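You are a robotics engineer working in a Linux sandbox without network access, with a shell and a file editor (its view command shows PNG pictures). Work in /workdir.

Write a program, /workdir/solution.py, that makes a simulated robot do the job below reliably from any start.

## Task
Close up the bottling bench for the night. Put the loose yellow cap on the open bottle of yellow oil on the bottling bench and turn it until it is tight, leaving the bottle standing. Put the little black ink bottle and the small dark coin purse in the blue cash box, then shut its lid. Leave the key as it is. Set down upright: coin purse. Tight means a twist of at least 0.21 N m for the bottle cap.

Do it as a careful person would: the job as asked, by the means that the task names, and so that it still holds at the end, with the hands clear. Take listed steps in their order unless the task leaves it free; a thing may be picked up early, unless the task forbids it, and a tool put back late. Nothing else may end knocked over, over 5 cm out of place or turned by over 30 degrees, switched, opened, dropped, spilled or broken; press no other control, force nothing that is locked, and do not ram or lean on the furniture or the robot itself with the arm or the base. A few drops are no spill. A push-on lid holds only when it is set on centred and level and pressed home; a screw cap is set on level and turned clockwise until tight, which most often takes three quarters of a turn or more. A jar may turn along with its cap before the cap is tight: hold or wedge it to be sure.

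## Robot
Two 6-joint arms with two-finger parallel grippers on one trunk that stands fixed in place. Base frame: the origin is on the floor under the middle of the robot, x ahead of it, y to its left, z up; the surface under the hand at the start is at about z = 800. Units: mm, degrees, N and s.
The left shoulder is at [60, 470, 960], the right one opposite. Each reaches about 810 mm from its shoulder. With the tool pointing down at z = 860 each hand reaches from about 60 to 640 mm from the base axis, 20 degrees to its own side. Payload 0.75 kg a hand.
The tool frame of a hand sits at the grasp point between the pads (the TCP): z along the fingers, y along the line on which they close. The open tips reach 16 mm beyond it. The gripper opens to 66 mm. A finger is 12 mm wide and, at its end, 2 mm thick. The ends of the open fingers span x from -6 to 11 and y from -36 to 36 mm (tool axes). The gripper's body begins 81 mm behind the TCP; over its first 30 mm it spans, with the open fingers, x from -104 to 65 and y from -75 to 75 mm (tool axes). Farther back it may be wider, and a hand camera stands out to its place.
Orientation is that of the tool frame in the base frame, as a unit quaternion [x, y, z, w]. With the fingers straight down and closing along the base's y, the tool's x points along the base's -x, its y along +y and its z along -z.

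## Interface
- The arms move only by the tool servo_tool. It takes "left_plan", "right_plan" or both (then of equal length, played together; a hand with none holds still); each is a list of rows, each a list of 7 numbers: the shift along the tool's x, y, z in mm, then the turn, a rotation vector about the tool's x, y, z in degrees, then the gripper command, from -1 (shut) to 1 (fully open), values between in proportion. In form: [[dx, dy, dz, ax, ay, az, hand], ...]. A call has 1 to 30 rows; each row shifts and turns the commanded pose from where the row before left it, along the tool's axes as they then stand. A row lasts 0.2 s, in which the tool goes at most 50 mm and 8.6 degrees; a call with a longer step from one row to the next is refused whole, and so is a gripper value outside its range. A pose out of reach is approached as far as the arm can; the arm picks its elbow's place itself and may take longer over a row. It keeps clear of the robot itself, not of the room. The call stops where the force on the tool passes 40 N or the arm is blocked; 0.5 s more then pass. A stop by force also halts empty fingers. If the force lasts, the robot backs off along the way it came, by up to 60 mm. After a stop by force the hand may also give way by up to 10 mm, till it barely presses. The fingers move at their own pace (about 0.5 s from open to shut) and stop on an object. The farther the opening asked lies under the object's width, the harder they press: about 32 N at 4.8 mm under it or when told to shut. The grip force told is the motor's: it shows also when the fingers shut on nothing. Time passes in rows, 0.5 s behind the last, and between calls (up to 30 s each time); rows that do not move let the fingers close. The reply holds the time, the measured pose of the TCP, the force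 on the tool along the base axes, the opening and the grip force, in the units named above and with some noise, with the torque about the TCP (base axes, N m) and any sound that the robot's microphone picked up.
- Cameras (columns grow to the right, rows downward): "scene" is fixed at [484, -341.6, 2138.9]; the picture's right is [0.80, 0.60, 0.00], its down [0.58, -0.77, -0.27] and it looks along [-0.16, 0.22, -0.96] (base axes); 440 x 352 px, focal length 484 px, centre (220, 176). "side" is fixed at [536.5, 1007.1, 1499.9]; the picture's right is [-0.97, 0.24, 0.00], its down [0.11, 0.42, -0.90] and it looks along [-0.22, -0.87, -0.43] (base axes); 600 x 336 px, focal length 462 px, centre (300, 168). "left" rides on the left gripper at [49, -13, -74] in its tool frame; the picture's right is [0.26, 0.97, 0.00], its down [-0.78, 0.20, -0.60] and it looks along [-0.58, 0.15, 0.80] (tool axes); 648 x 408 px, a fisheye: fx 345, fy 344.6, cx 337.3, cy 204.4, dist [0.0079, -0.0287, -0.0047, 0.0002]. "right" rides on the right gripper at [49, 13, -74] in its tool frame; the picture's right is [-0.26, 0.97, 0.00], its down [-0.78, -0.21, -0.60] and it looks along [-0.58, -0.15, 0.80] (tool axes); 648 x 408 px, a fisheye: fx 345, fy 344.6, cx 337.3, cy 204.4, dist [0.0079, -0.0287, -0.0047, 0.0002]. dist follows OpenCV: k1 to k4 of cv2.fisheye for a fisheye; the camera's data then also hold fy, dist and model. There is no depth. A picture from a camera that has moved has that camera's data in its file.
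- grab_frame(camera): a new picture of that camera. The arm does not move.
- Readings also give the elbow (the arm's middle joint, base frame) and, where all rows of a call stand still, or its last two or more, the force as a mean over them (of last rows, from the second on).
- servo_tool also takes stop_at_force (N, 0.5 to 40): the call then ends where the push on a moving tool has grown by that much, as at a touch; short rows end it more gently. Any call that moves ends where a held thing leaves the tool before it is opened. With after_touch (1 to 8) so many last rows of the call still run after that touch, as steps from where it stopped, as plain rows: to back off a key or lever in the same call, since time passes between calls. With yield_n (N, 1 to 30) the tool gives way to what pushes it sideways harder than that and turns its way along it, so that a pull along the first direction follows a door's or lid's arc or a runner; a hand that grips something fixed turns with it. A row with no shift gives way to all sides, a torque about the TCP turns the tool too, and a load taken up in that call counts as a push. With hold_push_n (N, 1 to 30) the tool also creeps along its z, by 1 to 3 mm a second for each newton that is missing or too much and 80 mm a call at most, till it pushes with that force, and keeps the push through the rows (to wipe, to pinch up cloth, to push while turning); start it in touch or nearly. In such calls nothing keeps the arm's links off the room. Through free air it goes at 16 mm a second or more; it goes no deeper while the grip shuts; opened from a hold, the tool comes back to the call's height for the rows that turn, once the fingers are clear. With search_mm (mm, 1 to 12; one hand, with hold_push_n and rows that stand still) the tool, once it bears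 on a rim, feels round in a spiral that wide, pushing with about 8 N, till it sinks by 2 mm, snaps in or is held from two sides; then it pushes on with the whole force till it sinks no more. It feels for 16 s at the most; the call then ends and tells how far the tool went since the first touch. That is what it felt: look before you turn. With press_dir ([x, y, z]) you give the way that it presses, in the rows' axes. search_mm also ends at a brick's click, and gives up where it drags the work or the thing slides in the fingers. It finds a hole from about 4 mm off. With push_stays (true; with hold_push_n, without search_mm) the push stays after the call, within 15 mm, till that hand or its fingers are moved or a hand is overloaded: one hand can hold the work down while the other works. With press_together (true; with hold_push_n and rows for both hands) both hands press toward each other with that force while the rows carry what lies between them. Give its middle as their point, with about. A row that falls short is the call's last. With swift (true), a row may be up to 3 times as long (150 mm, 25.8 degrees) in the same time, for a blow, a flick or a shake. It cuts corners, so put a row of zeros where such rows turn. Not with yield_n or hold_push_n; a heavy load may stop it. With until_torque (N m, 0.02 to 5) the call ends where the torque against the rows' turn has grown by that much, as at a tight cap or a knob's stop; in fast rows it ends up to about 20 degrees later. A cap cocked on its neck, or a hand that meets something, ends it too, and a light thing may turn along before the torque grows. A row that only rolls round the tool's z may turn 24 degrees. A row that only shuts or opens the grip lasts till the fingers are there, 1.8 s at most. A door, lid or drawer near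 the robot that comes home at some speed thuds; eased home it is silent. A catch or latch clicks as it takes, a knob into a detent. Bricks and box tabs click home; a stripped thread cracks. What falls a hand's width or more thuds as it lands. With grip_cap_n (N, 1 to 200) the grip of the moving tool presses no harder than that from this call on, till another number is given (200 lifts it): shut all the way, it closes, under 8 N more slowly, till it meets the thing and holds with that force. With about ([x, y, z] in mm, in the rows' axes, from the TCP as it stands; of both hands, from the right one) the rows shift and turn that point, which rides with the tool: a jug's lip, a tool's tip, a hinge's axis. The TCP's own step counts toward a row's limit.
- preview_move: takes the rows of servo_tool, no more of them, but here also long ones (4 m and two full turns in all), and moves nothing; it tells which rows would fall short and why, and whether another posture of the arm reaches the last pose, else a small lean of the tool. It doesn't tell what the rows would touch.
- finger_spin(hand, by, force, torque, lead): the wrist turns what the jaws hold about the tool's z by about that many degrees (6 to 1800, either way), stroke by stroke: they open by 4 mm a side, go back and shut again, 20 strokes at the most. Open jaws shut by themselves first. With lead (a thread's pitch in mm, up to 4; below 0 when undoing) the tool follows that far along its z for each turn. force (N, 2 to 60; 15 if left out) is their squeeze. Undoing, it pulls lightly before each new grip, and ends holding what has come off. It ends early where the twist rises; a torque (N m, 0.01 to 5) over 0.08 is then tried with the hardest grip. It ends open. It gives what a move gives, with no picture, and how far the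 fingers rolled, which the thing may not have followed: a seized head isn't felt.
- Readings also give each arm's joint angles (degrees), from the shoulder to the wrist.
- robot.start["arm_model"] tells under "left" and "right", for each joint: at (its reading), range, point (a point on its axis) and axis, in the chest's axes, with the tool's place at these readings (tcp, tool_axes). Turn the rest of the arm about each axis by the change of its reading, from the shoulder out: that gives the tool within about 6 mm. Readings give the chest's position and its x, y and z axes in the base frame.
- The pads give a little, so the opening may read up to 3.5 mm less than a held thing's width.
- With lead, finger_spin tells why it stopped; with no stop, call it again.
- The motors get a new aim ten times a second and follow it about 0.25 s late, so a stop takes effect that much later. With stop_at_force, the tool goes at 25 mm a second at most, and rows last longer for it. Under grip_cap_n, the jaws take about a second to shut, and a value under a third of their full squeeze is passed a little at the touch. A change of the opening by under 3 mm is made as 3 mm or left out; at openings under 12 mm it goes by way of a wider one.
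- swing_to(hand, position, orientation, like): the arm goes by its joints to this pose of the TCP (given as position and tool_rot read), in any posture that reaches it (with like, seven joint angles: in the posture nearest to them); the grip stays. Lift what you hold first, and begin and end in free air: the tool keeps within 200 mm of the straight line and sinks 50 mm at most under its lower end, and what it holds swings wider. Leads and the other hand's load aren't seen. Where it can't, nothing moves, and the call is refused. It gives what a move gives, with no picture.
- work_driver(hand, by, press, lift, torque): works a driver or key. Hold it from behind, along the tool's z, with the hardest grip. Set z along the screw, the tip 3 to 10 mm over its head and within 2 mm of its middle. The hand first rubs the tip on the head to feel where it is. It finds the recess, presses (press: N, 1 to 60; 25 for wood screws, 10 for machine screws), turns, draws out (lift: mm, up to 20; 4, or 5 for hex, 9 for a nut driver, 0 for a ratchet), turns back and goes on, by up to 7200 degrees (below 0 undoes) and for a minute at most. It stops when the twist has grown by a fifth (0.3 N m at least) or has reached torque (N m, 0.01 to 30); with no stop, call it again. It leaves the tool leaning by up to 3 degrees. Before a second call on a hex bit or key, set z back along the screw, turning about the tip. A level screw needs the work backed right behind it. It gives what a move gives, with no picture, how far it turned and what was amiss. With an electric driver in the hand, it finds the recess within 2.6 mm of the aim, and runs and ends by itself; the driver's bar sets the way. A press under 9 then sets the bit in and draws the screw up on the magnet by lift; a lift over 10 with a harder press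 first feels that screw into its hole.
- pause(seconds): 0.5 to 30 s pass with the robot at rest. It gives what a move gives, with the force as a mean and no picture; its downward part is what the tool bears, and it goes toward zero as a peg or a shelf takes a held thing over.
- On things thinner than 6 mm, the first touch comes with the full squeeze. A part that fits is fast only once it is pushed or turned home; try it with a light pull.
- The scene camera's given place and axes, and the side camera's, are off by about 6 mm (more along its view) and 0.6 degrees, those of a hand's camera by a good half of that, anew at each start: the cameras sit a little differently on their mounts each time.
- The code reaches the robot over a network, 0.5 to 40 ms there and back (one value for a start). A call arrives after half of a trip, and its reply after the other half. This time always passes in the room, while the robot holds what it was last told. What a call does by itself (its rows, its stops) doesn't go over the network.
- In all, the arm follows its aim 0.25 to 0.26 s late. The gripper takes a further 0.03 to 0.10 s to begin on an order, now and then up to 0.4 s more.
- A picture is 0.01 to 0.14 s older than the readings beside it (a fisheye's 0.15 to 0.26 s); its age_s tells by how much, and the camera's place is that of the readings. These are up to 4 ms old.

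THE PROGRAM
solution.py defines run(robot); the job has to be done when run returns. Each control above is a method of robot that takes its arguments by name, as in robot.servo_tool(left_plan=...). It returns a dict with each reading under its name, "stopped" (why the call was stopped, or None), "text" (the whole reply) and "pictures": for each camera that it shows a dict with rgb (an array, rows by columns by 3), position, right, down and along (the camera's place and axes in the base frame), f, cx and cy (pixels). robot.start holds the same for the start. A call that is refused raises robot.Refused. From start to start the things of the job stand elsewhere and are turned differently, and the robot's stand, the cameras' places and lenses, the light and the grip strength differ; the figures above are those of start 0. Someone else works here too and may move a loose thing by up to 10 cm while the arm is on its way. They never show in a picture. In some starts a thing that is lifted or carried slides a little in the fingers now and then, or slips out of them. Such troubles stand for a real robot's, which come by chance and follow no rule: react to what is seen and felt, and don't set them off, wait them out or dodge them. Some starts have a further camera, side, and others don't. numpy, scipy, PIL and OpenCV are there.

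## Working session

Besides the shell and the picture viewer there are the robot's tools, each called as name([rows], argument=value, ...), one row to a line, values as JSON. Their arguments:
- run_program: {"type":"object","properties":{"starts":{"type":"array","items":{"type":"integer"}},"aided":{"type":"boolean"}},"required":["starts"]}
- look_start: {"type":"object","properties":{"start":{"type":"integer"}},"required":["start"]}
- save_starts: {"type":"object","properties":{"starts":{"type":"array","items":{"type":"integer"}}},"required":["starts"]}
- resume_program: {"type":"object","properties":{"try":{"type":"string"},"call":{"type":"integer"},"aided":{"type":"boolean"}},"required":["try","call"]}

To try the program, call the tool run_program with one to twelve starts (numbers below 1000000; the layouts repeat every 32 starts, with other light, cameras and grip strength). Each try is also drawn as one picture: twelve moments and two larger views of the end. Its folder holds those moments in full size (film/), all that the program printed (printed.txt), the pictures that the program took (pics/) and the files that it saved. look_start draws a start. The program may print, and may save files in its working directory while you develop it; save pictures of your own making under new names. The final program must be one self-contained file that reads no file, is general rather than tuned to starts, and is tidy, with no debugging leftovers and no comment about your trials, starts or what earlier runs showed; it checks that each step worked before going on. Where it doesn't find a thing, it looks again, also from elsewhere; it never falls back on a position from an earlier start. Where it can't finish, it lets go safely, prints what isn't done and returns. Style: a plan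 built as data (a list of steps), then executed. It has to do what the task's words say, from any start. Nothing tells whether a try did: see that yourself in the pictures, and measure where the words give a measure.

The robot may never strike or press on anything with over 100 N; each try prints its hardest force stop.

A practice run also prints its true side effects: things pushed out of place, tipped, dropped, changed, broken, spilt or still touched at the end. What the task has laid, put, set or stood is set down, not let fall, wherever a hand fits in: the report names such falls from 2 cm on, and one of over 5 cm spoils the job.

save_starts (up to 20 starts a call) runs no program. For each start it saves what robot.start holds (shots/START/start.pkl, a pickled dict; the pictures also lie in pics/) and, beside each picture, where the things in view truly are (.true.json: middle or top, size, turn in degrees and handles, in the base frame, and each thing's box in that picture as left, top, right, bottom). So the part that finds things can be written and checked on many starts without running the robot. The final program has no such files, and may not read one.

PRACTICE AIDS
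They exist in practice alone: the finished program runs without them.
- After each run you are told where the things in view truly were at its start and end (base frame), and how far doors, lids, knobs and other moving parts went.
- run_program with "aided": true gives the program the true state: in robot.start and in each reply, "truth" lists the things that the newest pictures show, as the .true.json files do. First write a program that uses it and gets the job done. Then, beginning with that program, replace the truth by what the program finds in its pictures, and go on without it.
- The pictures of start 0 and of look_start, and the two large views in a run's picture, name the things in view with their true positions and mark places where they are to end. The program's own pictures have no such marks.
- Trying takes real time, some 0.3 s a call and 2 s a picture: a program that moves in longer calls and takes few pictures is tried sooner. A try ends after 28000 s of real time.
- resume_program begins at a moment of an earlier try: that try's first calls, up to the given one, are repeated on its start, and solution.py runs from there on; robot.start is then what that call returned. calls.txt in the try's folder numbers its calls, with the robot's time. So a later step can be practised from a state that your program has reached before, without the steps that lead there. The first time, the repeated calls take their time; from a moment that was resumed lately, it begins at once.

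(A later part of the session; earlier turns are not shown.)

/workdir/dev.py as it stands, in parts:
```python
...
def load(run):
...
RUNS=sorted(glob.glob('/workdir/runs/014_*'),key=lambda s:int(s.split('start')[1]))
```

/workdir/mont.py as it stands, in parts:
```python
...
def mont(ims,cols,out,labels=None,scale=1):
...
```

```bash
cd /workdir && cat parts/p2_view.py parts/p3_map.py
```

```text
# ---------------------------------------------------------------- pictures

# One finger in the tool frame, y counted from its pad: the three edges that the camera sees against
# the room, and two convex parts that hold all of it.
FINGER_EDGES = [((8.45, 4.2, 14.3), (13.8, 15.1, -11.7), 10), ((0.6, 0.0, 16.3), (6.0, 0.0, 16.3), 5),
                ((-14.45, 3.6, -19.7), (-2.1, 0.15, 14.3), 10)]
FINGER_PARTS = [np.vstack([lattice([-2, 8.5], [-0.3, 4], [16.6]), lattice([-21, 19], [3, 25], [-36])]),
                np.vstack([lattice([-17, 17], [2, 22], [-24]), lattice([-24, 24], [2, 36], [-42, -66])])]


class View:
    """A picture with its camera, and its colours relative to the bench's wood."""

    def __init__(self, picture):
        self.place = np.array(picture["position"], float)
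        self.axes = rot(rotvec(np.column_stack([picture["right"], picture["down"], picture["along"]])))
        self.focal = np.array([picture["f"], picture.get("fy", picture["f"])])
        self.centre = np.array([picture["cx"], picture["cy"]])
        self.fisheye = np.r_[1.0, picture["dist"]] if picture.get("model") == "fisheye" else None
        self.rgb = np.asarray(picture["rgb"], np.float32)
        self.free = np.ones(self.rgb.shape[:2], np.uint8)
        self.chain = self.joints = self.mount = self.opening = None
        self.texture = self.covered = self.flattened_at = None

        level = np.log(blur(self.rgb, 0.7) + 6)
        tones = np.dstack([level[..., 0] - level[..., 1], level[..., 2] - level[..., 1], level[..., 1]])
        woody = (abs(tones[..., 0] - 0.16) < 0.19) & (abs(tones[..., 1] + 0.31) < 0.19) & (tones[..., 2] > 4.4)
        wood = np.median(tones[woody], axis=0) if woody.mean() > 0.02 else np.float32([0.1, -0.26, 5.2])
        self.red, self.blue, self.bright = np.moveaxis(tones - wood, 2, 0)

    def ride_on(self, chain, joints, position, axes, opening):
        """Note the hand that carries the camera, from its readings, and mask its fingers."""
        self.chain, self.joints, self.opening = chain, joints, opening
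        self.mount = (self.place - position) @ axes, axes.T @ self.axes
        for part, side in itertools.product(FINGER_PARTS, (-1, 1)):
            self.hide(position + ((part + [0, opening / 2, 0]) * [1, side, 1]) @ axes.T)

    def project(self, points):
        seen = (points - self.place) @ self.axes
        if self.fisheye is None:
            return seen[..., :2] / np.maximum(seen[..., 2:], 1.0) * self.focal + self.centre
        radius = np.hypot(seen[..., 0], seen[..., 1]) + 1e-9
        angle = np.minimum(np.arctan2(radius, seen[..., 2]), 1.45)
        bent = angle * np.polyval(self.fisheye[::-1], angle * angle)
        return seen[..., :2] * (bent / radius)[..., None] * self.focal + self.centre

    def point_at(self, pixel, height):
        """Where a pixel's ray meets a level plane; None if it does not go down."""
        flat = (np.asarray(pixel) - self.centre) / self.focal
        if self.fisheye is not None:
            angle = bent = norm(flat) + 1e-9
            for _ in range(6):
                angle = min(bent / np.polyval(self.fisheye[::-1], angle * angle), 1.45)
            flat = flat * np.tan(angle) / bent
        ray = self.axes @ np.r_[flat, 1.0]
        return self.place + ray * (height - self.place[2]) / ray[2] if ray[2] < -0.1 else None

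    def hull(self, points):
        """Indices, in order, of the points that outline a convex body."""
        rays = points - self.place
        ahead = rays.mean(0) / norm(rays.mean(0))
        right = np.cross(self.axes[:, 1], ahead)
        flat = rays @ np.column_stack([right, np.cross(ahead, right)]) / np.maximum(rays @ ahead, 1.0)[:, None]
        return cv2.convexHull(np.float32(flat * 1000), returnPoints=False).ravel()

    def polygon(self, points):
        """Outline of a convex body, in pixels."""
        corners = points[self.hull(points)]
        dense = np.linspace(corners, np.roll(corners, -1, axis=0), 8, endpoint=False, axis=1)
        return np.float32(np.clip(self.project(dense.reshape(-1, 3)), -4000, 4000))

    def silhouette(self, parts):
        mask = np.zeros_like(self.free)
        for part in parts:
            cv2.fillPoly(mask, [np.int32(self.polygon(part) * 16)], 1, shift=4)
        return mask

    def hide(self, part):
        """Leave out the pixels behind a convex body, with a margin."""
        self.free = self.free * (1 - cv2.dilate(self.silhouette([part]), np.ones((9, 9), np.uint8)))

    def is_free(self, pixels):
        return cv2.remap(self.free, np.float32(pixels)[None], None, cv2.INTER_NEAREST)[0] > 0


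def find_edges(image, pixels, normals, reach):
    """Along each normal, the offset and size of the image's steepest rise."""
    steps = np.arange(-reach - 1.5, reach + 1.6, 0.5)
    spots = np.float32(pixels[:, None] + normals[:, None] * steps[:, None])
    values = cv2.remap(image, spots, None, cv2.INTER_LINEAR, borderMode=cv2.BORDER_REPLICATE)
    rise = cv2.GaussianBlur(values[:, 4:] - values[:, :-4], (5, 1), 1)
    best = rise[:, 1:-1].argmax(1) + 1
    before, peak, after = (rise[np.arange(len(best)), best + k] for k in (-1, 0, 1))
    fine = np.clip((before - after) / np.minimum(2 * (before - 2 * peak + after), -1e-9), -1, 1)
    return steps[2:-2][best] + 0.5 * fine, peak


def edge_normals(view, points, tangents):
    """Pixels of outline points, and the outline's outward normals there."""
    pixels = view.project(points)
    along = view.project(points + 0.1 * tangents / norm(tangents)[:, None]) - pixels
    return pixels, along[:, ::-1] * [1, -1] / (norm(along)[:, None] + 1e-12)


def robust_fit(misfit, values, spread, scale, rounds=3):
    """Gauss-Newton on a misfit in pixels, with outliers played down and the values held near zero."""
    for _ in range(rounds):
        errors = misfit(values)
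        slope = np.array([misfit(values + step) - errors for step in np.eye(len(values)) * 0.01]).T / 0.01
        weights = 1 / (1 + (errors / scale) ** 2) ** 2 / (0.25 + 0.1 * scale ** 2)
        certainty = slope.T @ (slope * weights[:, None])
        values = values - np.linalg.solve(certainty + np.diag(spread ** -2.0),
                                          slope.T @ (errors * weights) + values / spread ** 2)
    return values, certainty


def fit_mount(views):
    """Shift and turn of a hand's camera on its mount, from the open fingers' edges, with their certainty."""
    view = views[0]
    saved = view.place, view.axes
    image = np.mean([each.rgb.max(2) for each in views], axis=0, dtype=np.float32)
    points, tangents = [], []
    for (first, last, count), side in itertools.product(FINGER_EDGES, (-1, 1)):
        points += list((np.linspace(first, last, count) + [0, view.opening / 2, 0]) * [1, side, 1])
        tangents += [np.subtract(last, first) * [side, 1, side]] * count
    points, tangents = np.array(points), np.array(tangents)

    def seen_with(mount):
        view.place, view.axes = view.mount[0] + mount[:3], rot(mount[3:]) @ view.mount[1]
        return view.project(points)

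    mount = np.zeros(6)
    for reach in (30, 20, 10, 5, 3):
        seen_with(mount)
        pixels, normals = edge_normals(view, points, tangents)
        found = pixels + normals * find_edges(image, pixels, normals, reach)[0][:, None]
        mount, certainty = robust_fit(lambda guess: ((seen_with(guess) - found) * normals).sum(1), mount,
                                      Chain.SPREAD[Chain.MOUNT], reach / 2)
    view.place, view.axes = saved
    return mount, np.linalg.inv(np.linalg.inv(certainty + 1e-4 * np.eye(6)) + np.diag([0.15] * 3 + [0.01] * 3))


# ---------------------------------------------------------------- self-calibration

Link = namedtuple("Link", "first second rays_first rays_second weights")


class BenchMap:
    """Ties pictures together by the bench's wood, and solves for the cameras and the arms' errors."""

    CELL = 1.5
    VIEW_SPREAD = np.array([0.6, 0.6, 0.6, 0.1, 0.1, 0.1])
    SCENE_SPREAD = np.array([5.0, 5.0, 9.0, 0.45, 0.45, 0.45])

    def __init__(self, scene, chains):
        xs, ys = np.arange(200, 950, self.CELL), np.arange(-750, 750, self.CELL)
        self.grid = np.float32(np.dstack([*np.meshgrid(xs, ys, indexing="ij"), np.full((len(xs), len(ys)), BENCH_Z)]))
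        self.scene, self.scene_given = scene, (scene.place, scene.axes)
        self.chains, self.mounts = chains, {}
        self.views, self.links = [scene], []
        self.flatten(scene)

    def wood(self, view):
        mask = ((abs(view.red) < 0.13) & (abs(view.blue + 0.12) < 0.3) & (view.blue + 3 * view.red > -0.2)
                & (view.bright > -0.85))
        mask = cv2.morphologyEx(np.uint8(mask), cv2.MORPH_CLOSE, np.ones((5, 5), np.uint8))
        return cv2.morphologyEx(mask, cv2.MORPH_OPEN, np.ones((7, 7), np.uint8)) * view.free

    def pixels(self, view):
        """Where each cell of the bench lies in a picture."""
        coarse = cv2.resize(self.grid, None, fx=0.5, fy=0.5, interpolation=cv2.INTER_AREA)
        return cv2.resize(np.float32(view.project(coarse)), self.grid.shape[1::-1], interpolation=cv2.INTER_LINEAR)

    def flatten(self, view):
        """Draw the fine pattern of the wood from above, with the long grain toned down."""
        pixels, height = self.pixels(view), view.place[2] - BENCH_Z
        rim = np.ones((5, 5) if view.chain is None else (9, 9), np.uint8)
        mask = cv2.remap(cv2.erode(self.wood(view), rim, borderValue=0), pixels, None, cv2.INTER_NEAREST)
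        mask = np.float32(mask * (norm(self.grid[..., :2] - np.float32(view.place[:2])) < 1.7 * height))
        grey = blur(np.log(view.rgb @ np.float32([0.25, 0.35, 0.4]) + 8), 0.35 * self.CELL * view.focal[0] / height)
        grey = cv2.remap(grey, pixels, None, cv2.INTER_LINEAR)

        def smooth(image, across, along):
            both = cv2.GaussianBlur(np.dstack([image * mask, mask]), (0, 0), sigmaX=along, sigmaY=across)
            return both[..., 0] / (both[..., 1] + 1e-4)

        fine = np.tanh((smooth(grey, 0.9, 1.3) - smooth(grey, 3.5, 3.5)) / 0.05)
        view.texture = np.tanh(3 * (fine - 0.75 * smooth(fine, 0.1, 7.0))) * mask
        view.covered, view.flattened_at = mask, (view.place, view.axes)

    def match(self, first, second, reach, half):
        """Patches of wood that both pictures show, each weighted by how sharply it matches."""
        span = int(np.ceil(reach / self.CELL))
        edge, found = half + span, []
        shared = cv2.blur(first.covered * second.covered, (2 * half + 1, 2 * half + 1))
        for i, j in itertools.product(*(range(edge, size - edge, 20) for size in shared.shape)):
            if shared[i, j] < 0.5:
                continue
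            inner = np.s_[i - half:i + half + 1, j - half:j + half + 1]
            patch, window = first.texture[inner], second.texture[i - edge:i + edge + 1, j - edge:j + edge + 1]
            energy = np.maximum(cv2.matchTemplate(window ** 2, first.covered[inner], cv2.TM_CCORR), 0)
            score = cv2.matchTemplate(window, patch, cv2.TM_CCORR) / np.sqrt((energy + 1) * ((patch ** 2).sum() + 1))
            k, m = np.unravel_index(score.argmax(), score.shape)
            if score[k, m] < 0.4 or not (0 < k < 2 * span and 0 < m < 2 * span):
                continue
            top = np.float64(score[k - 1:k + 2, m - 1:m + 2])
            cross = (top[0, 2] + top[2, 0] - top[0, 0] - top[2, 2]) / 4
            bend = np.array([[2 * top[1, 1] - top[0, 1] - top[2, 1], cross],
                             [cross, 2 * top[1, 1] - top[1, 0] - top[1, 2]]])
            sharpness, directions = np.linalg.eigh(bend)
            if sharpness[0] < 0.004:
                continue
            fine = np.linalg.solve(bend, [top[2, 1] - top[0, 1], top[1, 2] - top[1, 0]]) / 2
            shift = np.r_[(np.array([k, m]) - span + np.clip(fine, -1, 1)) * self.CELL, 0]
            found.append(((self.grid[i, j] - first.flattened_at[0]) @ first.flattened_at[1],
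                          (self.grid[i, j] + shift - second.flattened_at[0]) @ second.flattened_at[1],
                          (directions * np.sqrt(sharpness / 0.2)).T / (0.25 + 0.8 * (1 - top[1, 1]))))
        return [Link(first, second, *map(np.array, zip(*found)))] if len(found) >= 4 else []

    @staticmethod
    def misfit(link):
        """Weighted gaps on the bench between a link's matched rays, and their derivative by the two poses."""
        spots, slopes = [], []
        for view, rays, sign in ((link.first, link.rays_first, 1), (link.second, link.rays_second, -1)):
            rays = rays @ view.axes.T
            rays = rays * (BENCH_Z - view.place[2]) / rays[:, 2:]
            by_shift = np.concatenate([np.tile(np.eye(2), (len(rays), 1, 1)), -rays[:, :2, None] / rays[:, 2:, None]], 2)
            spots.append((view.place + rays)[:, :2])
            slopes += [sign * by_shift, sign * np.radians(np.cross(rays[:, None], by_shift))]
        gaps, slope = spots[0] - spots[1], np.concatenate(slopes, 2)
        # Gaps count relative to the cameras' height, or shrinking the whole map would pass for a better fit.
        slope[:, :, [2, 8]] -= gaps[..., None] / (link.first.place[2] + link.second.place[2] - 2 * BENCH_Z)
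        return (link.weights @ gaps[..., None])[..., 0], link.weights @ slope

    def adjust(self, views, chains, links, scales):
        """Move these views and arms' errors to fit the links; outliers are cut ever finer by the scales."""
        sizes = [6] * len(views) + [len(Chain.SPREAD)] * len(chains)
        slots = dict(zip(views + chains, np.split(np.arange(sum(sizes)), np.cumsum(sizes))))
        for scale in scales:
            normal, pull = np.zeros((sum(sizes), sum(sizes))), np.zeros(sum(sizes))

            def add(errors, *blocks):
                blocks = [(slots[owner], slope) for owner, slope in blocks if owner in slots]
                index, slope = np.concatenate([b[0] for b in blocks]), np.hstack([b[1] for b in blocks])
                normal[np.ix_(index, index)] += slope.T @ slope
                pull[index] += slope.T @ errors

            for chain in chains:
                add(chain.error / Chain.SPREAD, (chain, np.diag(1 / Chain.SPREAD)))
                if chain in self.mounts:
                    mount, certainty = self.mounts[chain]
                    root = np.linalg.cholesky(certainty).T
                    add(root @ (chain.error[Chain.MOUNT] - mount), (chain, root @ np.eye(len(chain.error))[Chain.MOUNT]))
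            for view in views:
                if view.chain is None:
                    (place, axes), slope, spread = self.scene_given, np.eye(6), self.SCENE_SPREAD
                else:
                    (place, axes, slope), spread = view.chain.camera(view), self.VIEW_SPREAD
                add(np.r_[view.place - place, rotvec(view.axes @ axes.T)] / spread,
                    (view, np.diag(1 / spread)), (view.chain, -slope / spread[:, None]))
            for link in links:
                gaps, slope = self.misfit(link)
                trust = 1 / (1 + (gaps ** 2).sum(1) / scale ** 2)
                slope = (slope * trust[:, None, None]).reshape(-1, 12)
                add((gaps * trust[:, None]).ravel(), (link.first, slope[:, :6]), (link.second, slope[:, 6:]))
            step = -np.linalg.solve(normal, pull)
            for view in views:
                view.place, view.axes = view.place + step[slots[view][:3]], rot(step[slots[view][3:]]) @ view.axes
            for chain in chains:
                chain.error = chain.error + step[slots[chain]]

    def neighbours(self, view, count):
        others = [other for other in self.views if other is not view]
        return sorted(others, key=lambda other: -(other.covered[::4, ::4] * view.covered[::4, ::4]).sum())[:count]

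    def agreement(self, links):
        """How many of the links' patches agree with the poses, and what share of all that is."""
        good = np.concatenate([norm(self.misfit(link)[0]) < 2.5 for link in links] + [[False]])
        return good.sum(), good.mean()

    def calibrate(self, views):
        """Take in one arm's pictures from a round over the bench; tells whether they agree."""
        chain, earlier = views[0].chain, self.links
        self.views += views
        for reach, half, scales in ((54, 26, (60, 40, 25, 15, 10, 6, 4)), (18, 20, (20, 12, 8, 5, 3, 2)),
                                    (6, 16, (5, 3, 2, 1.5)), (4.5, 16, (2, 1.5, 1.5))):
            for view in [self.scene] + views:
                self.flatten(view)
            pairs = {frozenset((view, other)): (view, other)
                     for view in views for other in self.neighbours(view, 3) + [self.scene]}
            links = [link for pair in pairs.values() for link in self.match(*pair, reach, half)]
            self.links = earlier + links
            self.adjust(self.views, self.chains, self.links, scales)
        count, share = self.agreement(links)
        return count > 150 and share > 0.6 and (abs(chain.error) < 5 * Chain.SPREAD).all()

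    def locate(self, view, learn):
        """Refine one picture's pose on the wood; with learn, keep it and refine its arm's errors too."""
        self.flatten(view)
        links = [link for other in self.neighbours(view, 3) for link in self.match(view, other, 7.5, 16)]
        modelled = view.place, view.axes
        self.adjust([view], [], links, (8, 4, 2, 1.5))
        count, share = self.agreement(links)
        if count < 20 or share < 0.5:
            view.place, view.axes = modelled
        elif learn and len(self.views) < 40:
            self.views, self.links = self.views + [view], self.links + links
            self.adjust(self.views, self.chains, self.links, (1.5, 1.5))
```

```bash
cd /workdir && cat parts/p4_outline.py parts/p5x.py parts/expc.py dev.py mont.py showlog.py
```

```text
# ---------------------------------------------------------------- outlines

def rings(*circles, count=40):
    """Points on level circles, each given as (radius, height)."""
    angles = np.linspace(0, 2 * np.pi, count, endpoint=False)
    return np.vstack([np.column_stack([r * np.cos(angles), r * np.sin(angles), np.full(count, z)]) for r, z in circles])


def rounded_box(low, high, radius):
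    """Points on the corners of a box with rounded edges."""
    spokes = lattice([0, 1], [0, 1], [0, 1])[1:]
    middle, half = (np.array(high) + low) / 2, (np.array(high) - low) / 2
    corner = half - radius + radius * spokes / norm(spokes)[:, None]
    return np.vstack([middle + corner * signs for signs in lattice([-1, 1], [-1, 1], [-1, 1])])


def colour_mask(view, colour):
    red, blue, bright = view.red, view.blue, view.bright
    if colour == "yellow":
        return (blue < -0.4) & (red > 0.01) & (bright > -1.1)
    if colour == "oil":
        return (blue + 3 * red < -0.17) & (blue < -0.08) & (abs(red) < 0.13) & (bright > -0.9)
    if colour == "blue":
        return (blue - red > 0.6) & (blue > 0.42)
    return (bright < -0.85) & (blue - red < 0.5) & (red > -0.2)


def edge_image(view, colour):
    """An image whose values rise from a thing of this colour to what surrounds it."""
    red, green, blue = np.moveaxis(view.rgb, 2, 0)
    if colour == "yellow":
        return blue - 0.6 * red - 0.1 * green
    if colour == "oil":
        return blue - 0.95 * green
    if colour == "blue":
        return 1.2 * red - blue
    return np.maximum(green, 2 * blue - red)


def trace_outline(view, parts):
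    """Evenly spread spots on the visible outline of convex parts: two corner indices and a share each."""
    points, polygons = np.vstack(parts), [view.polygon(part) for part in parts]
    spacing = max(2.0, sum(cv2.arcLength(polygon, True) for polygon in polygons) / 160)
    spots, offset = [], 0
    for part, own in zip(parts, polygons):
        first = view.hull(part) + offset
        second, offset = np.roll(first, -1), offset + len(part)
        ends = np.r_[0, np.cumsum(norm(view.project(points[second]) - view.project(points[first])) + 1e-6)]
        where = np.interp(np.arange(spacing / 2, ends[-1], spacing), ends, np.arange(len(ends)))
        first, second, share = first[np.int32(where)], second[np.int32(where)], where % 1
        pixels = view.project(points[first] + (points[second] - points[first]) * share[:, None])
        spots += [spot for *spot, pixel in zip(first, second, share, pixels)
                  if all(cv2.pointPolygonTest(other, tuple(pixel), True) < -2 for other in polygons if other is not own)]
    return [np.array(column) for column in zip(*spots)]


def fit_outline(views, colour, build, spread, reaches):
    """Values for which the outline of build(values), a list of convex parts, lies on the pictures' edges.

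    Also gives the share of the visible outline that found its edge.
    """
    values, support = np.zeros(len(spread)), 0.0
    images = [edge_image(view, colour) for view in views]
    for reach in reaches:
        parts, sightings = build(values), []
        points = np.vstack(parts)
        for view, image in zip(views, images):
            outline = trace_outline(view, parts) if view.is_free(view.project(points)).any() else []
            if not outline:
                continue
            first, second, share = outline
            tangents = points[second] - points[first]
            pixels, normals = edge_normals(view, points[first] + tangents * share[:, None], tangents)
            span = np.clip(round(reach * view.focal[0] / norm(points.mean(0) - view.place)), 2, 30)
            offsets, rises = find_edges(image, pixels, normals, span)
            found = pixels + normals * offsets[:, None]
            visible = view.is_free(pixels) & view.is_free(found - 2 * normals) & view.is_free(found + 2 * normals)
            weights = visible * np.clip((rises - 3) / 12, 0, 1) * 2 / max(span, 3)
            sightings.append((view, first, second, share[:, None], found, normals * weights[:, None], visible))
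        if not sightings:
            break

        def misfit(guess):
            moved = np.vstack(build(guess))
            return np.concatenate([((view.project(moved[a] + (moved[b] - moved[a]) * share) - found) * normals).sum(1)
                                   for view, a, b, share, found, normals, _ in sightings])

        values = robust_fit(misfit, values, np.array(spread, float), 1.2)[0]
        strong = np.concatenate([norm(sighting[5]) > 0 for sighting in sightings])
        support = (strong & (abs(misfit(values)) < 1)).sum() / max(sum(s[6].sum() for s in sightings), 10)
    return values, support


import pickle, time
LOG=[]
def log(*a):
    with open('log.txt','a') as f: print(*[np.round(x,2) if isinstance(x,(np.ndarray,float)) else x for x in a],file=f)
np.set_printoptions(suppress=True,linewidth=200)
def tool_axes(yaw, lean=0.0):
    return rot([0, 0, yaw]) @ np.diag([-1.0, 1.0, -1.0]) @ rot([0, -lean, 0])
class Arm:
    def __init__(s,robot,side,start=None):
        s.robot=robot; s.side=side; s.r=robot.start; s.chain=Chain(start or robot.start,side); s.grip=1.0; s.aim=s.read()
    def get(s,n): return s.r[f'{s.side}_{n}']
    def read(s): return np.array(s.get('position'),float),Rotation.from_quat(s.get('tool_rot')).as_matrix()
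    def joints(s): return s.chain.inverse(*s.read())[0]
    def tool(s): return s.chain.true_tool(s.joints())
    def send(s,rows,**kw):
        for i in range(0,len(rows),30):
            rr=[[float(x) for x in r] for r in rows[i:i+30]]
            s.r=s.robot.servo_tool(**{s.side+'_plan':rr},**kw)
            for r in rr: s.aim=s.aim[0]+s.aim[1]@r[:3],s.aim[1]@rot(r[3:6]); s.grip=r[6]
            if s.r['stopped']: log('STOPPED',s.r['stopped']); s.aim=s.read(); break
    def through(s,qs,rest=1,**kw):
        p,R=s.aim; rows=[]
        for q in qs:
            p1,R1=s.chain.forward(q)[:2]; rows.append([*((p1-p)@R),*rotvec(R.T@R1),s.grip]); p,R=p1,R1
        s.send(rows+[[0]*6+[s.grip]]*rest,**kw)
    def go(s,p,R,step=30,trim=0,**kw):
        q1=s.chain.motor_angles(np.array(p,float),R)+trim; p1,R1=s.chain.forward(q1)[:2]; p0,R0=s.aim; w=rotvec(R0.T@R1)
        n=int(max(1,np.ceil(norm(p1-p0)/step),np.ceil(norm(w)/8)))
        s.through([s.chain.inverse(p0+(p1-p0)*k/n,R0@rot(w*k/n))[0] for k in range(1,n+1)],**kw)
    def fingers(s,w): s.grip=w/33-1; s.send([[0]*6+[s.grip]]*2)
    def look(s,tag=''):
        r=s.robot.grab_frame(camera=s.side); P=r['pictures'][s.side]; v=View(P); s.truth=r.get('truth')
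        LOG.append(dict(tag=tag,cam=s.side,pic=P,r={k:x for k,x in s.r.items() if k!='pictures'},truth=s.truth))
        v.ride_on(s.chain,s.joints(),*s.read(),s.get('grip_width')); v.place,v.axes,_=s.chain.camera(v); v.entry=LOG[-1]; return v
    def show(s,tag):
        p,R=s.tool(); log(tag,s.r['clock'],'p',p,'z',R[:,2]*57.3,'yaw',bearing(-R[:,0]),'F',s.get('ft_force'),'T',s.get('ft_torque'),'w',s.get('grip_width'),s.get('finger_force'),[l for l in s.r['text'].split('\n') if not l.startswith(('left_','right_','clock','chest','right joints','left joints'))])
def scene(robot,cam='scene'):
    r=robot.grab_frame(camera=cam); LOG.append(dict(tag='',cam=cam,pic=r['pictures'][cam],truth=r.get('truth'))); return View(r['pictures'][cam])
def tr(T,n): return [t for t in T if t['name']==n and 'centre' in t and not(n=='bottle cap' and t['centre'][1]>300)][0]
def settle(a,p,R,n=8,tol=.6,ztol=2):
    for i in range(n):
        p1,R1=a.tool(); e=p-p1
        if norm(e[:2])<tol and abs(e[2])<ztol: break
        a.send([[*(e@a.aim[1]),*rotvec(R1.T@R),a.grip]])
    log('  settle',i,e)
def tt(a,tag):
    p,R=a.tool(); T=a.r['truth']; c,b=tr(T,'bottle cap'),tr(T,'oil bottle')
    log(tag,'p',np.round(p,1),'z',np.round(R[:2,2]*57.3,1),'yaw',round(bearing(-R[:,0])),'F',a.get('ft_force'),'T',a.get('ft_torque'),'w',a.get('grip_width'),'| cap',*[int(x) for x in c['centre']+[c['yaw'],c['tilt']]],'| bot',*[int(x) for x in b['centre'][:2]+[b['yaw'],b['tilt']]],*[l for l in a.r['text'].split('\n') if not l.startswith(('left_','right_','clock','chest','right joints','left joints'))])
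def run(robot):
    try: main(robot)
    finally: pickle.dump(dict(start=robot.start,log=LOG),open('data.pkl','wb'))
CAP=rings((15.5,-7),(15.6,7))
def capfit(a,c0,tag,re=(6,3,1.5,1)):
    v=a.look(tag); c0=np.array(c0,float)
    x,s=fit_outline([v],'yellow',lambda x:[c0+x[:3]+CAP],[10,10,3],re); p,R=a.tool(); log('  capfit',c0+x,s,'in tool',(c0+x-p)@R); return c0+x
def pushq(a,F):
    p,R,ax,pt=a.chain.forward(a.joints()); tau=np.cross(ax,p-pt)[:,2]/1000*-F
    return tau*np.array([0,1/2.4,1/2.8,0,0,0])
def jsettle(a,p,R,n=8,tol=.5,ztol=1.5):
    q=a.chain.motor_angles(np.array(p,float),R); c=a.chain.inverse(*a.aim)[0]
    for i in range(n):
        e=p-a.tool()[0]
        if norm(e[:2])<tol and abs(e[2])<ztol: break
        c=c+q-a.joints(); a.through([c])
    log('  jsettle',i,e)
def forceq(a,F):
    p,R,ax,pt=a.chain.forward(a.joints()); tau=np.cross(ax,pt[4]-pt)@np.array(F,float)/1000
    return -tau*np.array([1/2.5,1/2.3,1/3.2,0,0,0])
def heldfit(a,v):
    p,R=a.tool(); c0=np.array([2,0,11.])
    x,s=fit_outline([v],'yellow',lambda x:[p+(c0+[x[0],x[1],x[2]]+CAP@rot([0,x[3],0]).T)@R.T],[3,.5,3,4],(4,2,1)); log('  held',c0+x[:3],x[3],s); return c0+x[:3]
import os,pickle,time,sys,glob
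os.environ.setdefault('OMP_NUM_THREADS','1'); os.environ.setdefault('OPENBLAS_NUM_THREADS','1')
for _p in sorted(glob.glob('/workdir/parts/p[0-9]_*.py')): exec(compile(open(_p).read(),_p,'exec'))
from mont import mont
np.set_printoptions(suppress=True,linewidth=200,precision=2)
def mkview(l,chains):
    v=View(l['pic']); v.tag=l['tag']; v.truth=l.get('truth')
    if l['cam'] in chains:
        s=l['cam']; r=l['r']; c=chains[s]; p=np.array(r[s+'_position'],float); R=Rotation.from_quat(r[s+'_tool_rot']).as_matrix()
        v.ride_on(c,c.inverse(p,R)[0],p,R,r[s+'_grip_width']); v.place,v.axes,_=c.camera(v)
    return v
def tr(T,n):
    x=[t for t in T if t['name']==n and 'centre' in t and not(n=='bottle cap' and t['centre'][1]>300)]; return x[0] if x else None
def load(run):
    D=pickle.load(open(run+'/data.pkl','rb')); chains={s:Chain(D['start'],s) for s in('right','left')}
    V=[mkview(l,chains) for l in D['log']]; T=sum([l['truth'] or [] for l in D['log']],[])
    if not os.path.exists(run+'/cal2.pkl'):
        M=BenchMap(V[0],list(chains.values()))
        for c in chains.values():
            W=[v for v in V if v.chain is c and v.tag=='cal']; t=time.process_time()
            if W: M.mounts[c]=fit_mount(W); ok=M.calibrate(W); print(run,ok,M.agreement(M.links),c.error[:11],round(time.process_time()-t,1))
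        pickle.dump(([(v.place,v.axes) for v in V],[c.error for c in chains.values()]),open(run+'/cal2.pkl','wb'))
    P,E=pickle.load(open(run+'/cal2.pkl','rb'))
    for v,p in zip(V,P): v.place,v.axes=p
    for c,e in zip(chains.values(),E): c.error=e
    return T,V,chains
RUNS=sorted(glob.glob('/workdir/runs/014_*'),key=lambda s:int(s.split('start')[1]))
import sys,cv2,numpy as np
def mont(ims,cols,out,labels=None,scale=1):
    ims=[cv2.imread(i) if isinstance(i,str) else i for i in ims]
    if scale!=1: ims=[cv2.resize(i,None,fx=scale,fy=scale,interpolation=cv2.INTER_CUBIC if scale>1 else cv2.INTER_AREA) for i in ims]
    h=max(i.shape[0] for i in ims); w=max(i.shape[1] for i in ims)
    rows=-(-len(ims)//cols)
    M=np.zeros((rows*h,cols*w,3),np.uint8)
    for k,i in enumerate(ims):
        i=i.copy()
        if i.ndim==2: i=cv2.cvtColor(i,cv2.COLOR_GRAY2BGR)
        if labels: cv2.putText(i,str(labels[k]),(4,16),0,.55,(0,255,255),2)
        M[k//cols*h:k//cols*h+i.shape[0],k%cols*w:k%cols*w+i.shape[1]]=i
    cv2.imwrite(out,M)
if __name__=='__main__':
    cam=sys.argv[1]; ss=sys.argv[4:]
    mont([f'shots/{s}/pics/000_{cam}.png' for s in ss],int(sys.argv[2]),sys.argv[3],ss)
import sys,pickle
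from mont import *
D=pickle.load(open(sys.argv[1]+'/data.pkl','rb'))
L=[(i,l) for i,l in enumerate(D['log']) if l['tag'] not in('cal','')]
if len(sys.argv)>2: L=eval('L['+sys.argv[2]+']')
mont([l['pic']['rgb'][...,::-1] for i,l in L],3,'v/a.png',[f"{i} {l['tag']}" for i,l in L])
```

```bash
cd /workdir && cat parts/exp1.py parts/exp2.py parts/exp3.py parts/exp4.py parts/exp5.py mkres.py; ls runs; cat shots/0/pics/000_scene.true.json | head -c 3500
```

```text
def run(robot):
    rng=np.random.default_rng(1)
    A={s:Arm(robot,s) for s in('left','right')}
    try:
        for side,sg in (('left',1),('right',-1)):
            A[side].go([250,sg*500,1160],down(0))
        A['left'].pic('clear','scene'); A['left'].pic('clear','side')
        for side,sg in (('right',-1),('left',1)):
            a=A[side]
            for p,yaw in [([330,420,1150],0),([330,320,1150],0),([330,220,1130],0),([420,220,1110],0),([420,320,1130],0),([480,320,1110],0),([420,320,1110],-40),([350,300,1110],-80),([420,400,1110],-80),([350,250,1110],-40),([350,300,1110],40),([420,300,1110],80),([380,300,1080],0)]:
                a.go([p[0],sg*p[1],p[2]],down(sg*yaw),rest=2); a.show('v'); a.pic()
            t=thing(robot.start['truth'],'bottle cap' if side=='right' else 'ink bottle',pred=lambda t:t['centre'][2]<900)
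            c=t['centre']
            for z in (1080,1000,940,890):
                a.go([c[0],c[1]+sg*40,z],down(0),rest=2); a.show('low'); a.pic()
            a.go([c[0],c[1]+sg*40,1100])
            for g in (0.4,0,-0.3,-1,1):
                a.go(a.cp,grip=g,rest=3); a.show('grip'); a.pic()
            a.go([250,sg*500,1160],down(0))
    finally: save(robot)
def run(robot):
    try: main(robot)
    finally: pickle.dump(dict(start=robot.start,log=LOG),open('data.pkl','wb'))
def dither(a,q,amp=1.0,n=12):
    a.through([q+(-1)**k*amp*(1-k/n*.85)*np.array([.6,-1,1,1,1,.6]) for k in range(n)]+[q],rest=1)
def settle(a,p,R,n=4,tol=.7):
    q=a.chain.motor_angles(np.array(p,float),R); c=q.copy()
    for i in range(n):
        dither(a,c); e=a.joints()-q; log('  dith',e,a.tool()[0]-p,a.get('ft_force'))
        if norm(a.tool()[0]-p)<tol: break
        c=c-e
    return c-q
def main(robot):
    L,a=Arm(robot,'left'),Arm(robot,'right'); T=robot.start['truth']
    L.go([250,500,1160],tool_axes(0)); a.go([250,-500,1160],tool_axes(0))
    M=BenchMap(scene(robot),[a.chain,L.chain]); V=[]
    for p,yaw in[([330,-420,1150],0),([350,-300,1110],-40),([480,-320,1110],0),([420,-400,1110],70),([350,-300,1110],70),([330,-220,1130],10)]:
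        a.go(p,tool_axes(yaw),rest=2); V.append(a.look('cal')); log('plain',a.joints()-a.chain.inverse(*a.aim)[0])
    M.mounts[a.chain]=fit_mount(V); log(M.calibrate(V),a.chain.error)
    log(robot.preview_move(right_plan=[[-30,0,0,0,0,0,1],[-600,0,0,0,0,0,1]]))
    for p in([400,-330,1100],[500,-350,1050],[330,-400,950]):
        R=tool_axes(0); a.go(p,R); q=a.chain.motor_angles(np.array(p,float),R); c=q.copy()
        for i in range(5):
            e=a.joints()-q; log('  incr',e,a.tool()[0]-p,a.get('ft_force')); c=c-e; a.through([c])
        settle(a,p,R,4,0)
    c0=np.r_[tr(T,'bottle cap')['centre'][:2],800]; R=tool_axes(-30)
    CAP=rings((15.5,0),(15.6,14))
    def capfit(views,c0,re): x,s=fit_outline(views,'yellow',lambda x:[c0+[x[0],x[1],0]+CAP],[10,10],re); log('cap',x,s); return c0+[*x,0]
    c=capfit(V,c0,(10,5,3))
    a.go(c+[0,0,60],R); v=a.look('hover'); M.locate(v,True); c=capfit([v],c,(4,2,1))
    a.fingers(48); a.go(c+[0,0,38],R); t=settle(a,c+[0,0,38],R)
    a.go(c+[0,0,20],R,trim=t,step=6); settle(a,c+[0,0,20],R); v=a.look('at'); M.locate(v,False); capfit([v],c,(3,2,1)); a.show('at')
    a.fingers(0); a.show('shut'); a.look('shut')
    a.go(c+[0,0,290],R); a.show('up'); a.look('up'); scene(robot); log(tr(LOG[-1]['truth']+a.truth,'bottle cap'))
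    b=np.r_[tr(T,'oil bottle')['centre'][:2],1024]
    for off,yaw in(([-50,0,60],0),([-25,0,45],0),([0,0,30],0),([0,-25,45],90),([0,0,30],90)):
        a.go(b+off,tool_axes(yaw)); v=a.look('bottle'); M.locate(v,True); v.entry['pose']=v.place,v.axes; a.show('b')
    pickle.dump((a.chain.error,a.aim),open('state.pkl','wb'))
def run(robot):
    try: main(robot)
    finally: pickle.dump(dict(start=robot.start,log=LOG),open('data.pkl','wb'))
def settle(a,p,R,n=8,tol=.6):
    for i in range(n):
        p1,R1=a.tool(); e=p-p1; log('  settle',e)
        if norm(e[:2])<tol and abs(e[2])<2: break
        a.send([[*(e@a.aim[1]),*rotvec(R1.T@R),a.grip]])
def tt(a,tag):
    a.show(tag); T=a.r['truth']
    log('     ',*[(t['centre'],t['yaw'],t['tilt'],{k:v for k,v in t.items() if k not in('name','centre','yaw','tilt','size','foot_top_z')}) for t in(tr(T,'bottle cap'),tr(T,'oil bottle'))])
def main(robot):
    a=Arm(robot,'right',START); a.chain.error,a.aim=STATE; a.grip=-1; a.look('0')
    R=tool_axes(180); b=np.array([378-2.3,-183+4.5,1024])-2.2*towards(180)
    a.go(b+[0,0,40],R); settle(a,b+[0,0,25],R); tt(a,'above')
    for k in range(5):
        a.send([[0,0,3,0,0,0,-1]]+[[0]*6+[-1]]*2); tt(a,'down')
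    a.look('down')
    a.send([[0]*6+[-1]]*8,hold_push_n=6); tt(a,'push'); a.look('push')
    for k in range(10):
        a.send([[0,0,0,0,0,8,-1]]*4,hold_push_n=10,until_torque=0.3); tt(a,'turn')
    a.look('end'); scene(robot,'side')
def main(robot):
    a=Arm(robot,'right',START); a.chain.error,a.aim=STATE; a.grip=-1
    b=np.array([374.9,-177.3,1024]); h=heldfit(a,a.look('0'))
    for yaw in(-100,-10,80,170):
        R=tool_axes(yaw); a.go(b+[0,0,30],tool_axes(yaw-50 if yaw>-50 else 0)); a.go(b+[0,0,30],R,rest=2); heldfit(a,a.look('yaw')); tt(a,'yaw')
    for off in([0,0],[1,0],[-1,0],[0,1],[0,-1],[2,0],[-2,0],[0,2],[0,-2],[0,0]):
        t=b+[*off,7.5+3]-R@h
        a.go(t+[0,0,10],R); a.go(t,R); jsettle(a,t,R,6); q=a.chain.inverse(*a.aim)[0]
        d=a.chain.motor_angles(t-[0,0,10],R)-a.chain.motor_angles(t,R)
        for k in(0,1):
            a.through([q+d*.2*(m+4*k) for m in range(1,5)]); p,R1=a.tool(); log('off',off,'at',p+R1@h-b-[0,0,7.5])
        tt(a,'down'); a.through([q+d*.5,q-d*.5,q-d*1.5]); tt(a,'up')
        if tr(a.r['truth'],'oil bottle')['centre'][2]>914: break
def main(robot):
    L,a=Arm(robot,'left'),Arm(robot,'right')
    L.go([250,500,1160],tool_axes(0),step=45); a.go([250,-500,1160],tool_axes(0),step=45)
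    scene(robot)
    for b,s in((a,1),(L,-1)):
        for p,yaw in[([330,-420,1150],0),([350,-300,1110],-40),([480,-320,1110],0),([420,-400,1110],70),([350,-300,1110],70),([330,-220,1130],10)]:
            b.go(np.array(p)*[1,s,1],tool_axes(yaw*s),rest=2,step=45); b.look('cal')
        b.go([250,-500*s,1160],tool_axes(0),step=45)
    T=[]
    for d in(1,1,1,1,-1,-1,-1,-1):
        a.send([[0,0,0,0,0,4*d,-1],[0]*6+[-1]]); T.append(a.get('ft_torque')[2])
    log('grip',a.get('finger_force'),a.get('grip_width'),T)
import sys,pickle,base64
st=pickle.load(open(sys.argv[1]+'/data.pkl','rb'))['start']; st={k:v for k,v in st.items() if k!='pictures'}
S=pickle.load(open(sys.argv[2],'rb'))
print("import base64\nSTART,STATE=pickle.loads(base64.b64decode(%r))"%base64.b64encode(pickle.dumps((st,S))))
003_start0
004_start14
004_start15
004_start3
005_start14
006_start14
007_start14
008_start14
009_start14
010_start14
011_start14
012_start14
013_start14
014_start0
014_start11
014_start16
014_start2
014_start23
014_start29
014_start30
014_start5
014_start6
014_start8
015_start14
{"time_s": 0.0, "things": [{"name": "oil bottle", "centre": [343.0, -203.0, 912.0], "size": [63.0, 60.0, 224.0], "yaw": -93.0, "tilt": 0, "foot_top_z": [800.0, 1024.0], "box": [197, 222, 222, 255]}, {"name": "coin purse", "centre": [278.0, 117.0, 832.0], "size": [70.0, 26.0, 65.0], "yaw": -82.0, "tilt": 0, "foot_top_z": [800.0, 865.0], "box": [251, 129, 268, 154]}, {"name": "cash box", "top": [410.0, 20.0, 804.0], "size": [244.0, 162.0], "yaw": -90.0}, {"name": "ink bottle", "centre": [450.0, 230.0, 824.0], "size": [27.0, 27.0, 48.0], "yaw": -90.0, "tilt": 0, "foot_top_z": [800.0, 848.0], "box": [324, 142, 335, 152]}, {"name": "cash box lid", "centre": [497.0, 20.0, 945.0], "handles": [[460.0, 20.0, 1025.0]], "moves":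 "turns", "axis": [0.0, 1.0, 0.0], "pivot": [496.0, 20.0, 855.0], "now": 76.0, "shut_open": [0.0, 105.0], "box": [272, 148, 338, 250]}, {"name": "cash box key", "centre": [321.0, 16.0, 830.0], "handles": [[301.0, 20.0, 832.0]], "moves": "turns", "axis": [1.0, 0.0, 0.0], "pivot": [326.0, 20.0, 832.0], "now": 90.0, "shut_open": [0.0, 90.0], "box": [243, 166, 258, 186]}, {"name": "cash box", "centre": [411.0, 20.0, 829.0], "size": [250.0, 177.0, 58.0], "yaw": -90.0, "tilt": 0, "foot_top_z": [800.0, 858.0], "box": [228, 142, 315, 247]}, {"name": "lid", "centre": [450.0, 230.0, 845.0], "size": [18.0, 18.0, 12.0], "yaw": -90.0, "tilt": 0, "foot_top_z": [839.0, 851.0], "box": [328, 140, 335, 147]}, {"name": "bottle cap", "centre": [370.0, -300.0, 807.0], "size": [31.0, 31.0, 15.0], "yaw": -90.0, "tilt": 0, "foot_top_z": [800.0, 815.0], "box": [191, 272, 203, 284]}, {"name": "clear key", "centre": [542.0, 66.0, 817.0], "handles": [[542.0, 66.0, 819.0]], "moves": "slides", "axis": [0.0, 0.0, -1.0], "now": -0.0, "shut_open": [0.0, 2.0], "box": [320, 205, 328, 214]}, {"name": "0 key", "centre": [542.0, 42.0, 817.0], "handles": [[542.0, 42.0, 819.0]], "moves": "slides", "axis": [0.0, 0.0, -1.0], "now": -0.0, "shut_open": [0.0, 2.0], "box": [315, 212, 324, 220]}, {"name": "equals key", "centre": [542.0, 18.0, 817.0], "handles": [[542.0, 18.0, 819.0]], "moves": "slides", "axis": [0.0, 0.0, -1.0], "now": -0.0, "shut_open": [0.0, 2.0], "box": [310, 219, 319, 227]}, {"name": "plus key", "centre": [542.0, -6.0, 817.0], "handles": [[542.0, -6.0, 819.0]], "moves": "slides", "axis": [0.0, 0.0, -1.0], "now": -0.0, "shut_open": [0.0, 2.0], "box": [306, 225, 314, 234]}, {"name": "kitchen scale tare button", "centre": [551.0, 162.0, 819.0], "handles": [[551.0, 162.0, 821.0]], "moves": "slides",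 "axis": [0.0, 0.0, -1.0], "now": -0.0, "shut_open": [0.0, 2.0], "box": [343, 182, 349, 188]}, {"name": "1 key", "centre": [565.0, 66.0, 817.0], "handles": [[565.0, 66.0, 819.0]], "moves": "slides", "axis": [0.0, 0.0, -1.0], "now": -0.0, "shut_open": [0.0, 2.0], "box": [327, 210, 335, 219]}, {"name": "2 key", "centre": [565.0, 42.0, 817.0], "handles": [[565.0, 42.0, 819.0]], "moves": "slides", "axis": [0.0, 0.0, -1.0], "now": -0.0, "shut_open": [0.0, 2.0], "box": [322, 217, 331, 225]}]}
```

View /workdir/start0/pics/000_side.png

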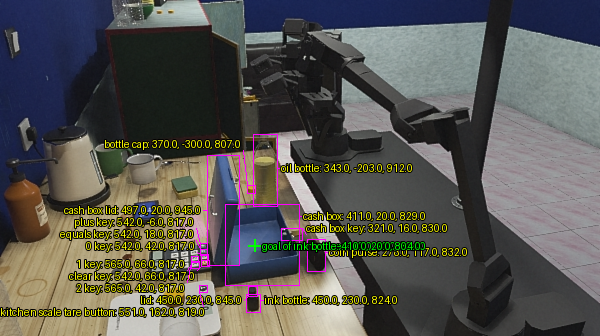

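```bash
cd /workdir && cat > t1.py <<'E'
from dev import *
T,V,ch=load(RUNS[int(sys.argv[1])])
mont([np.uint8(v.rgb[...,::-1]) for v in V],4,'v/a.png',scale=0.72)
E
python3 t1.py 0; python3 mont.py scene 6 v/b.png 0 2 3 4 5 6 7 8 9 10 11 12 13 14 15 16 17 18; python3 - <<'E'
import cv2
i=cv2.imread('/workdir/v/b.png'); cv2.imwrite('/workdir/v/b.png',cv2.resize(i,None,fx=.75,fy=.75,interpolation=cv2.INTER_AREA))
E
```

```text
(no output)
```

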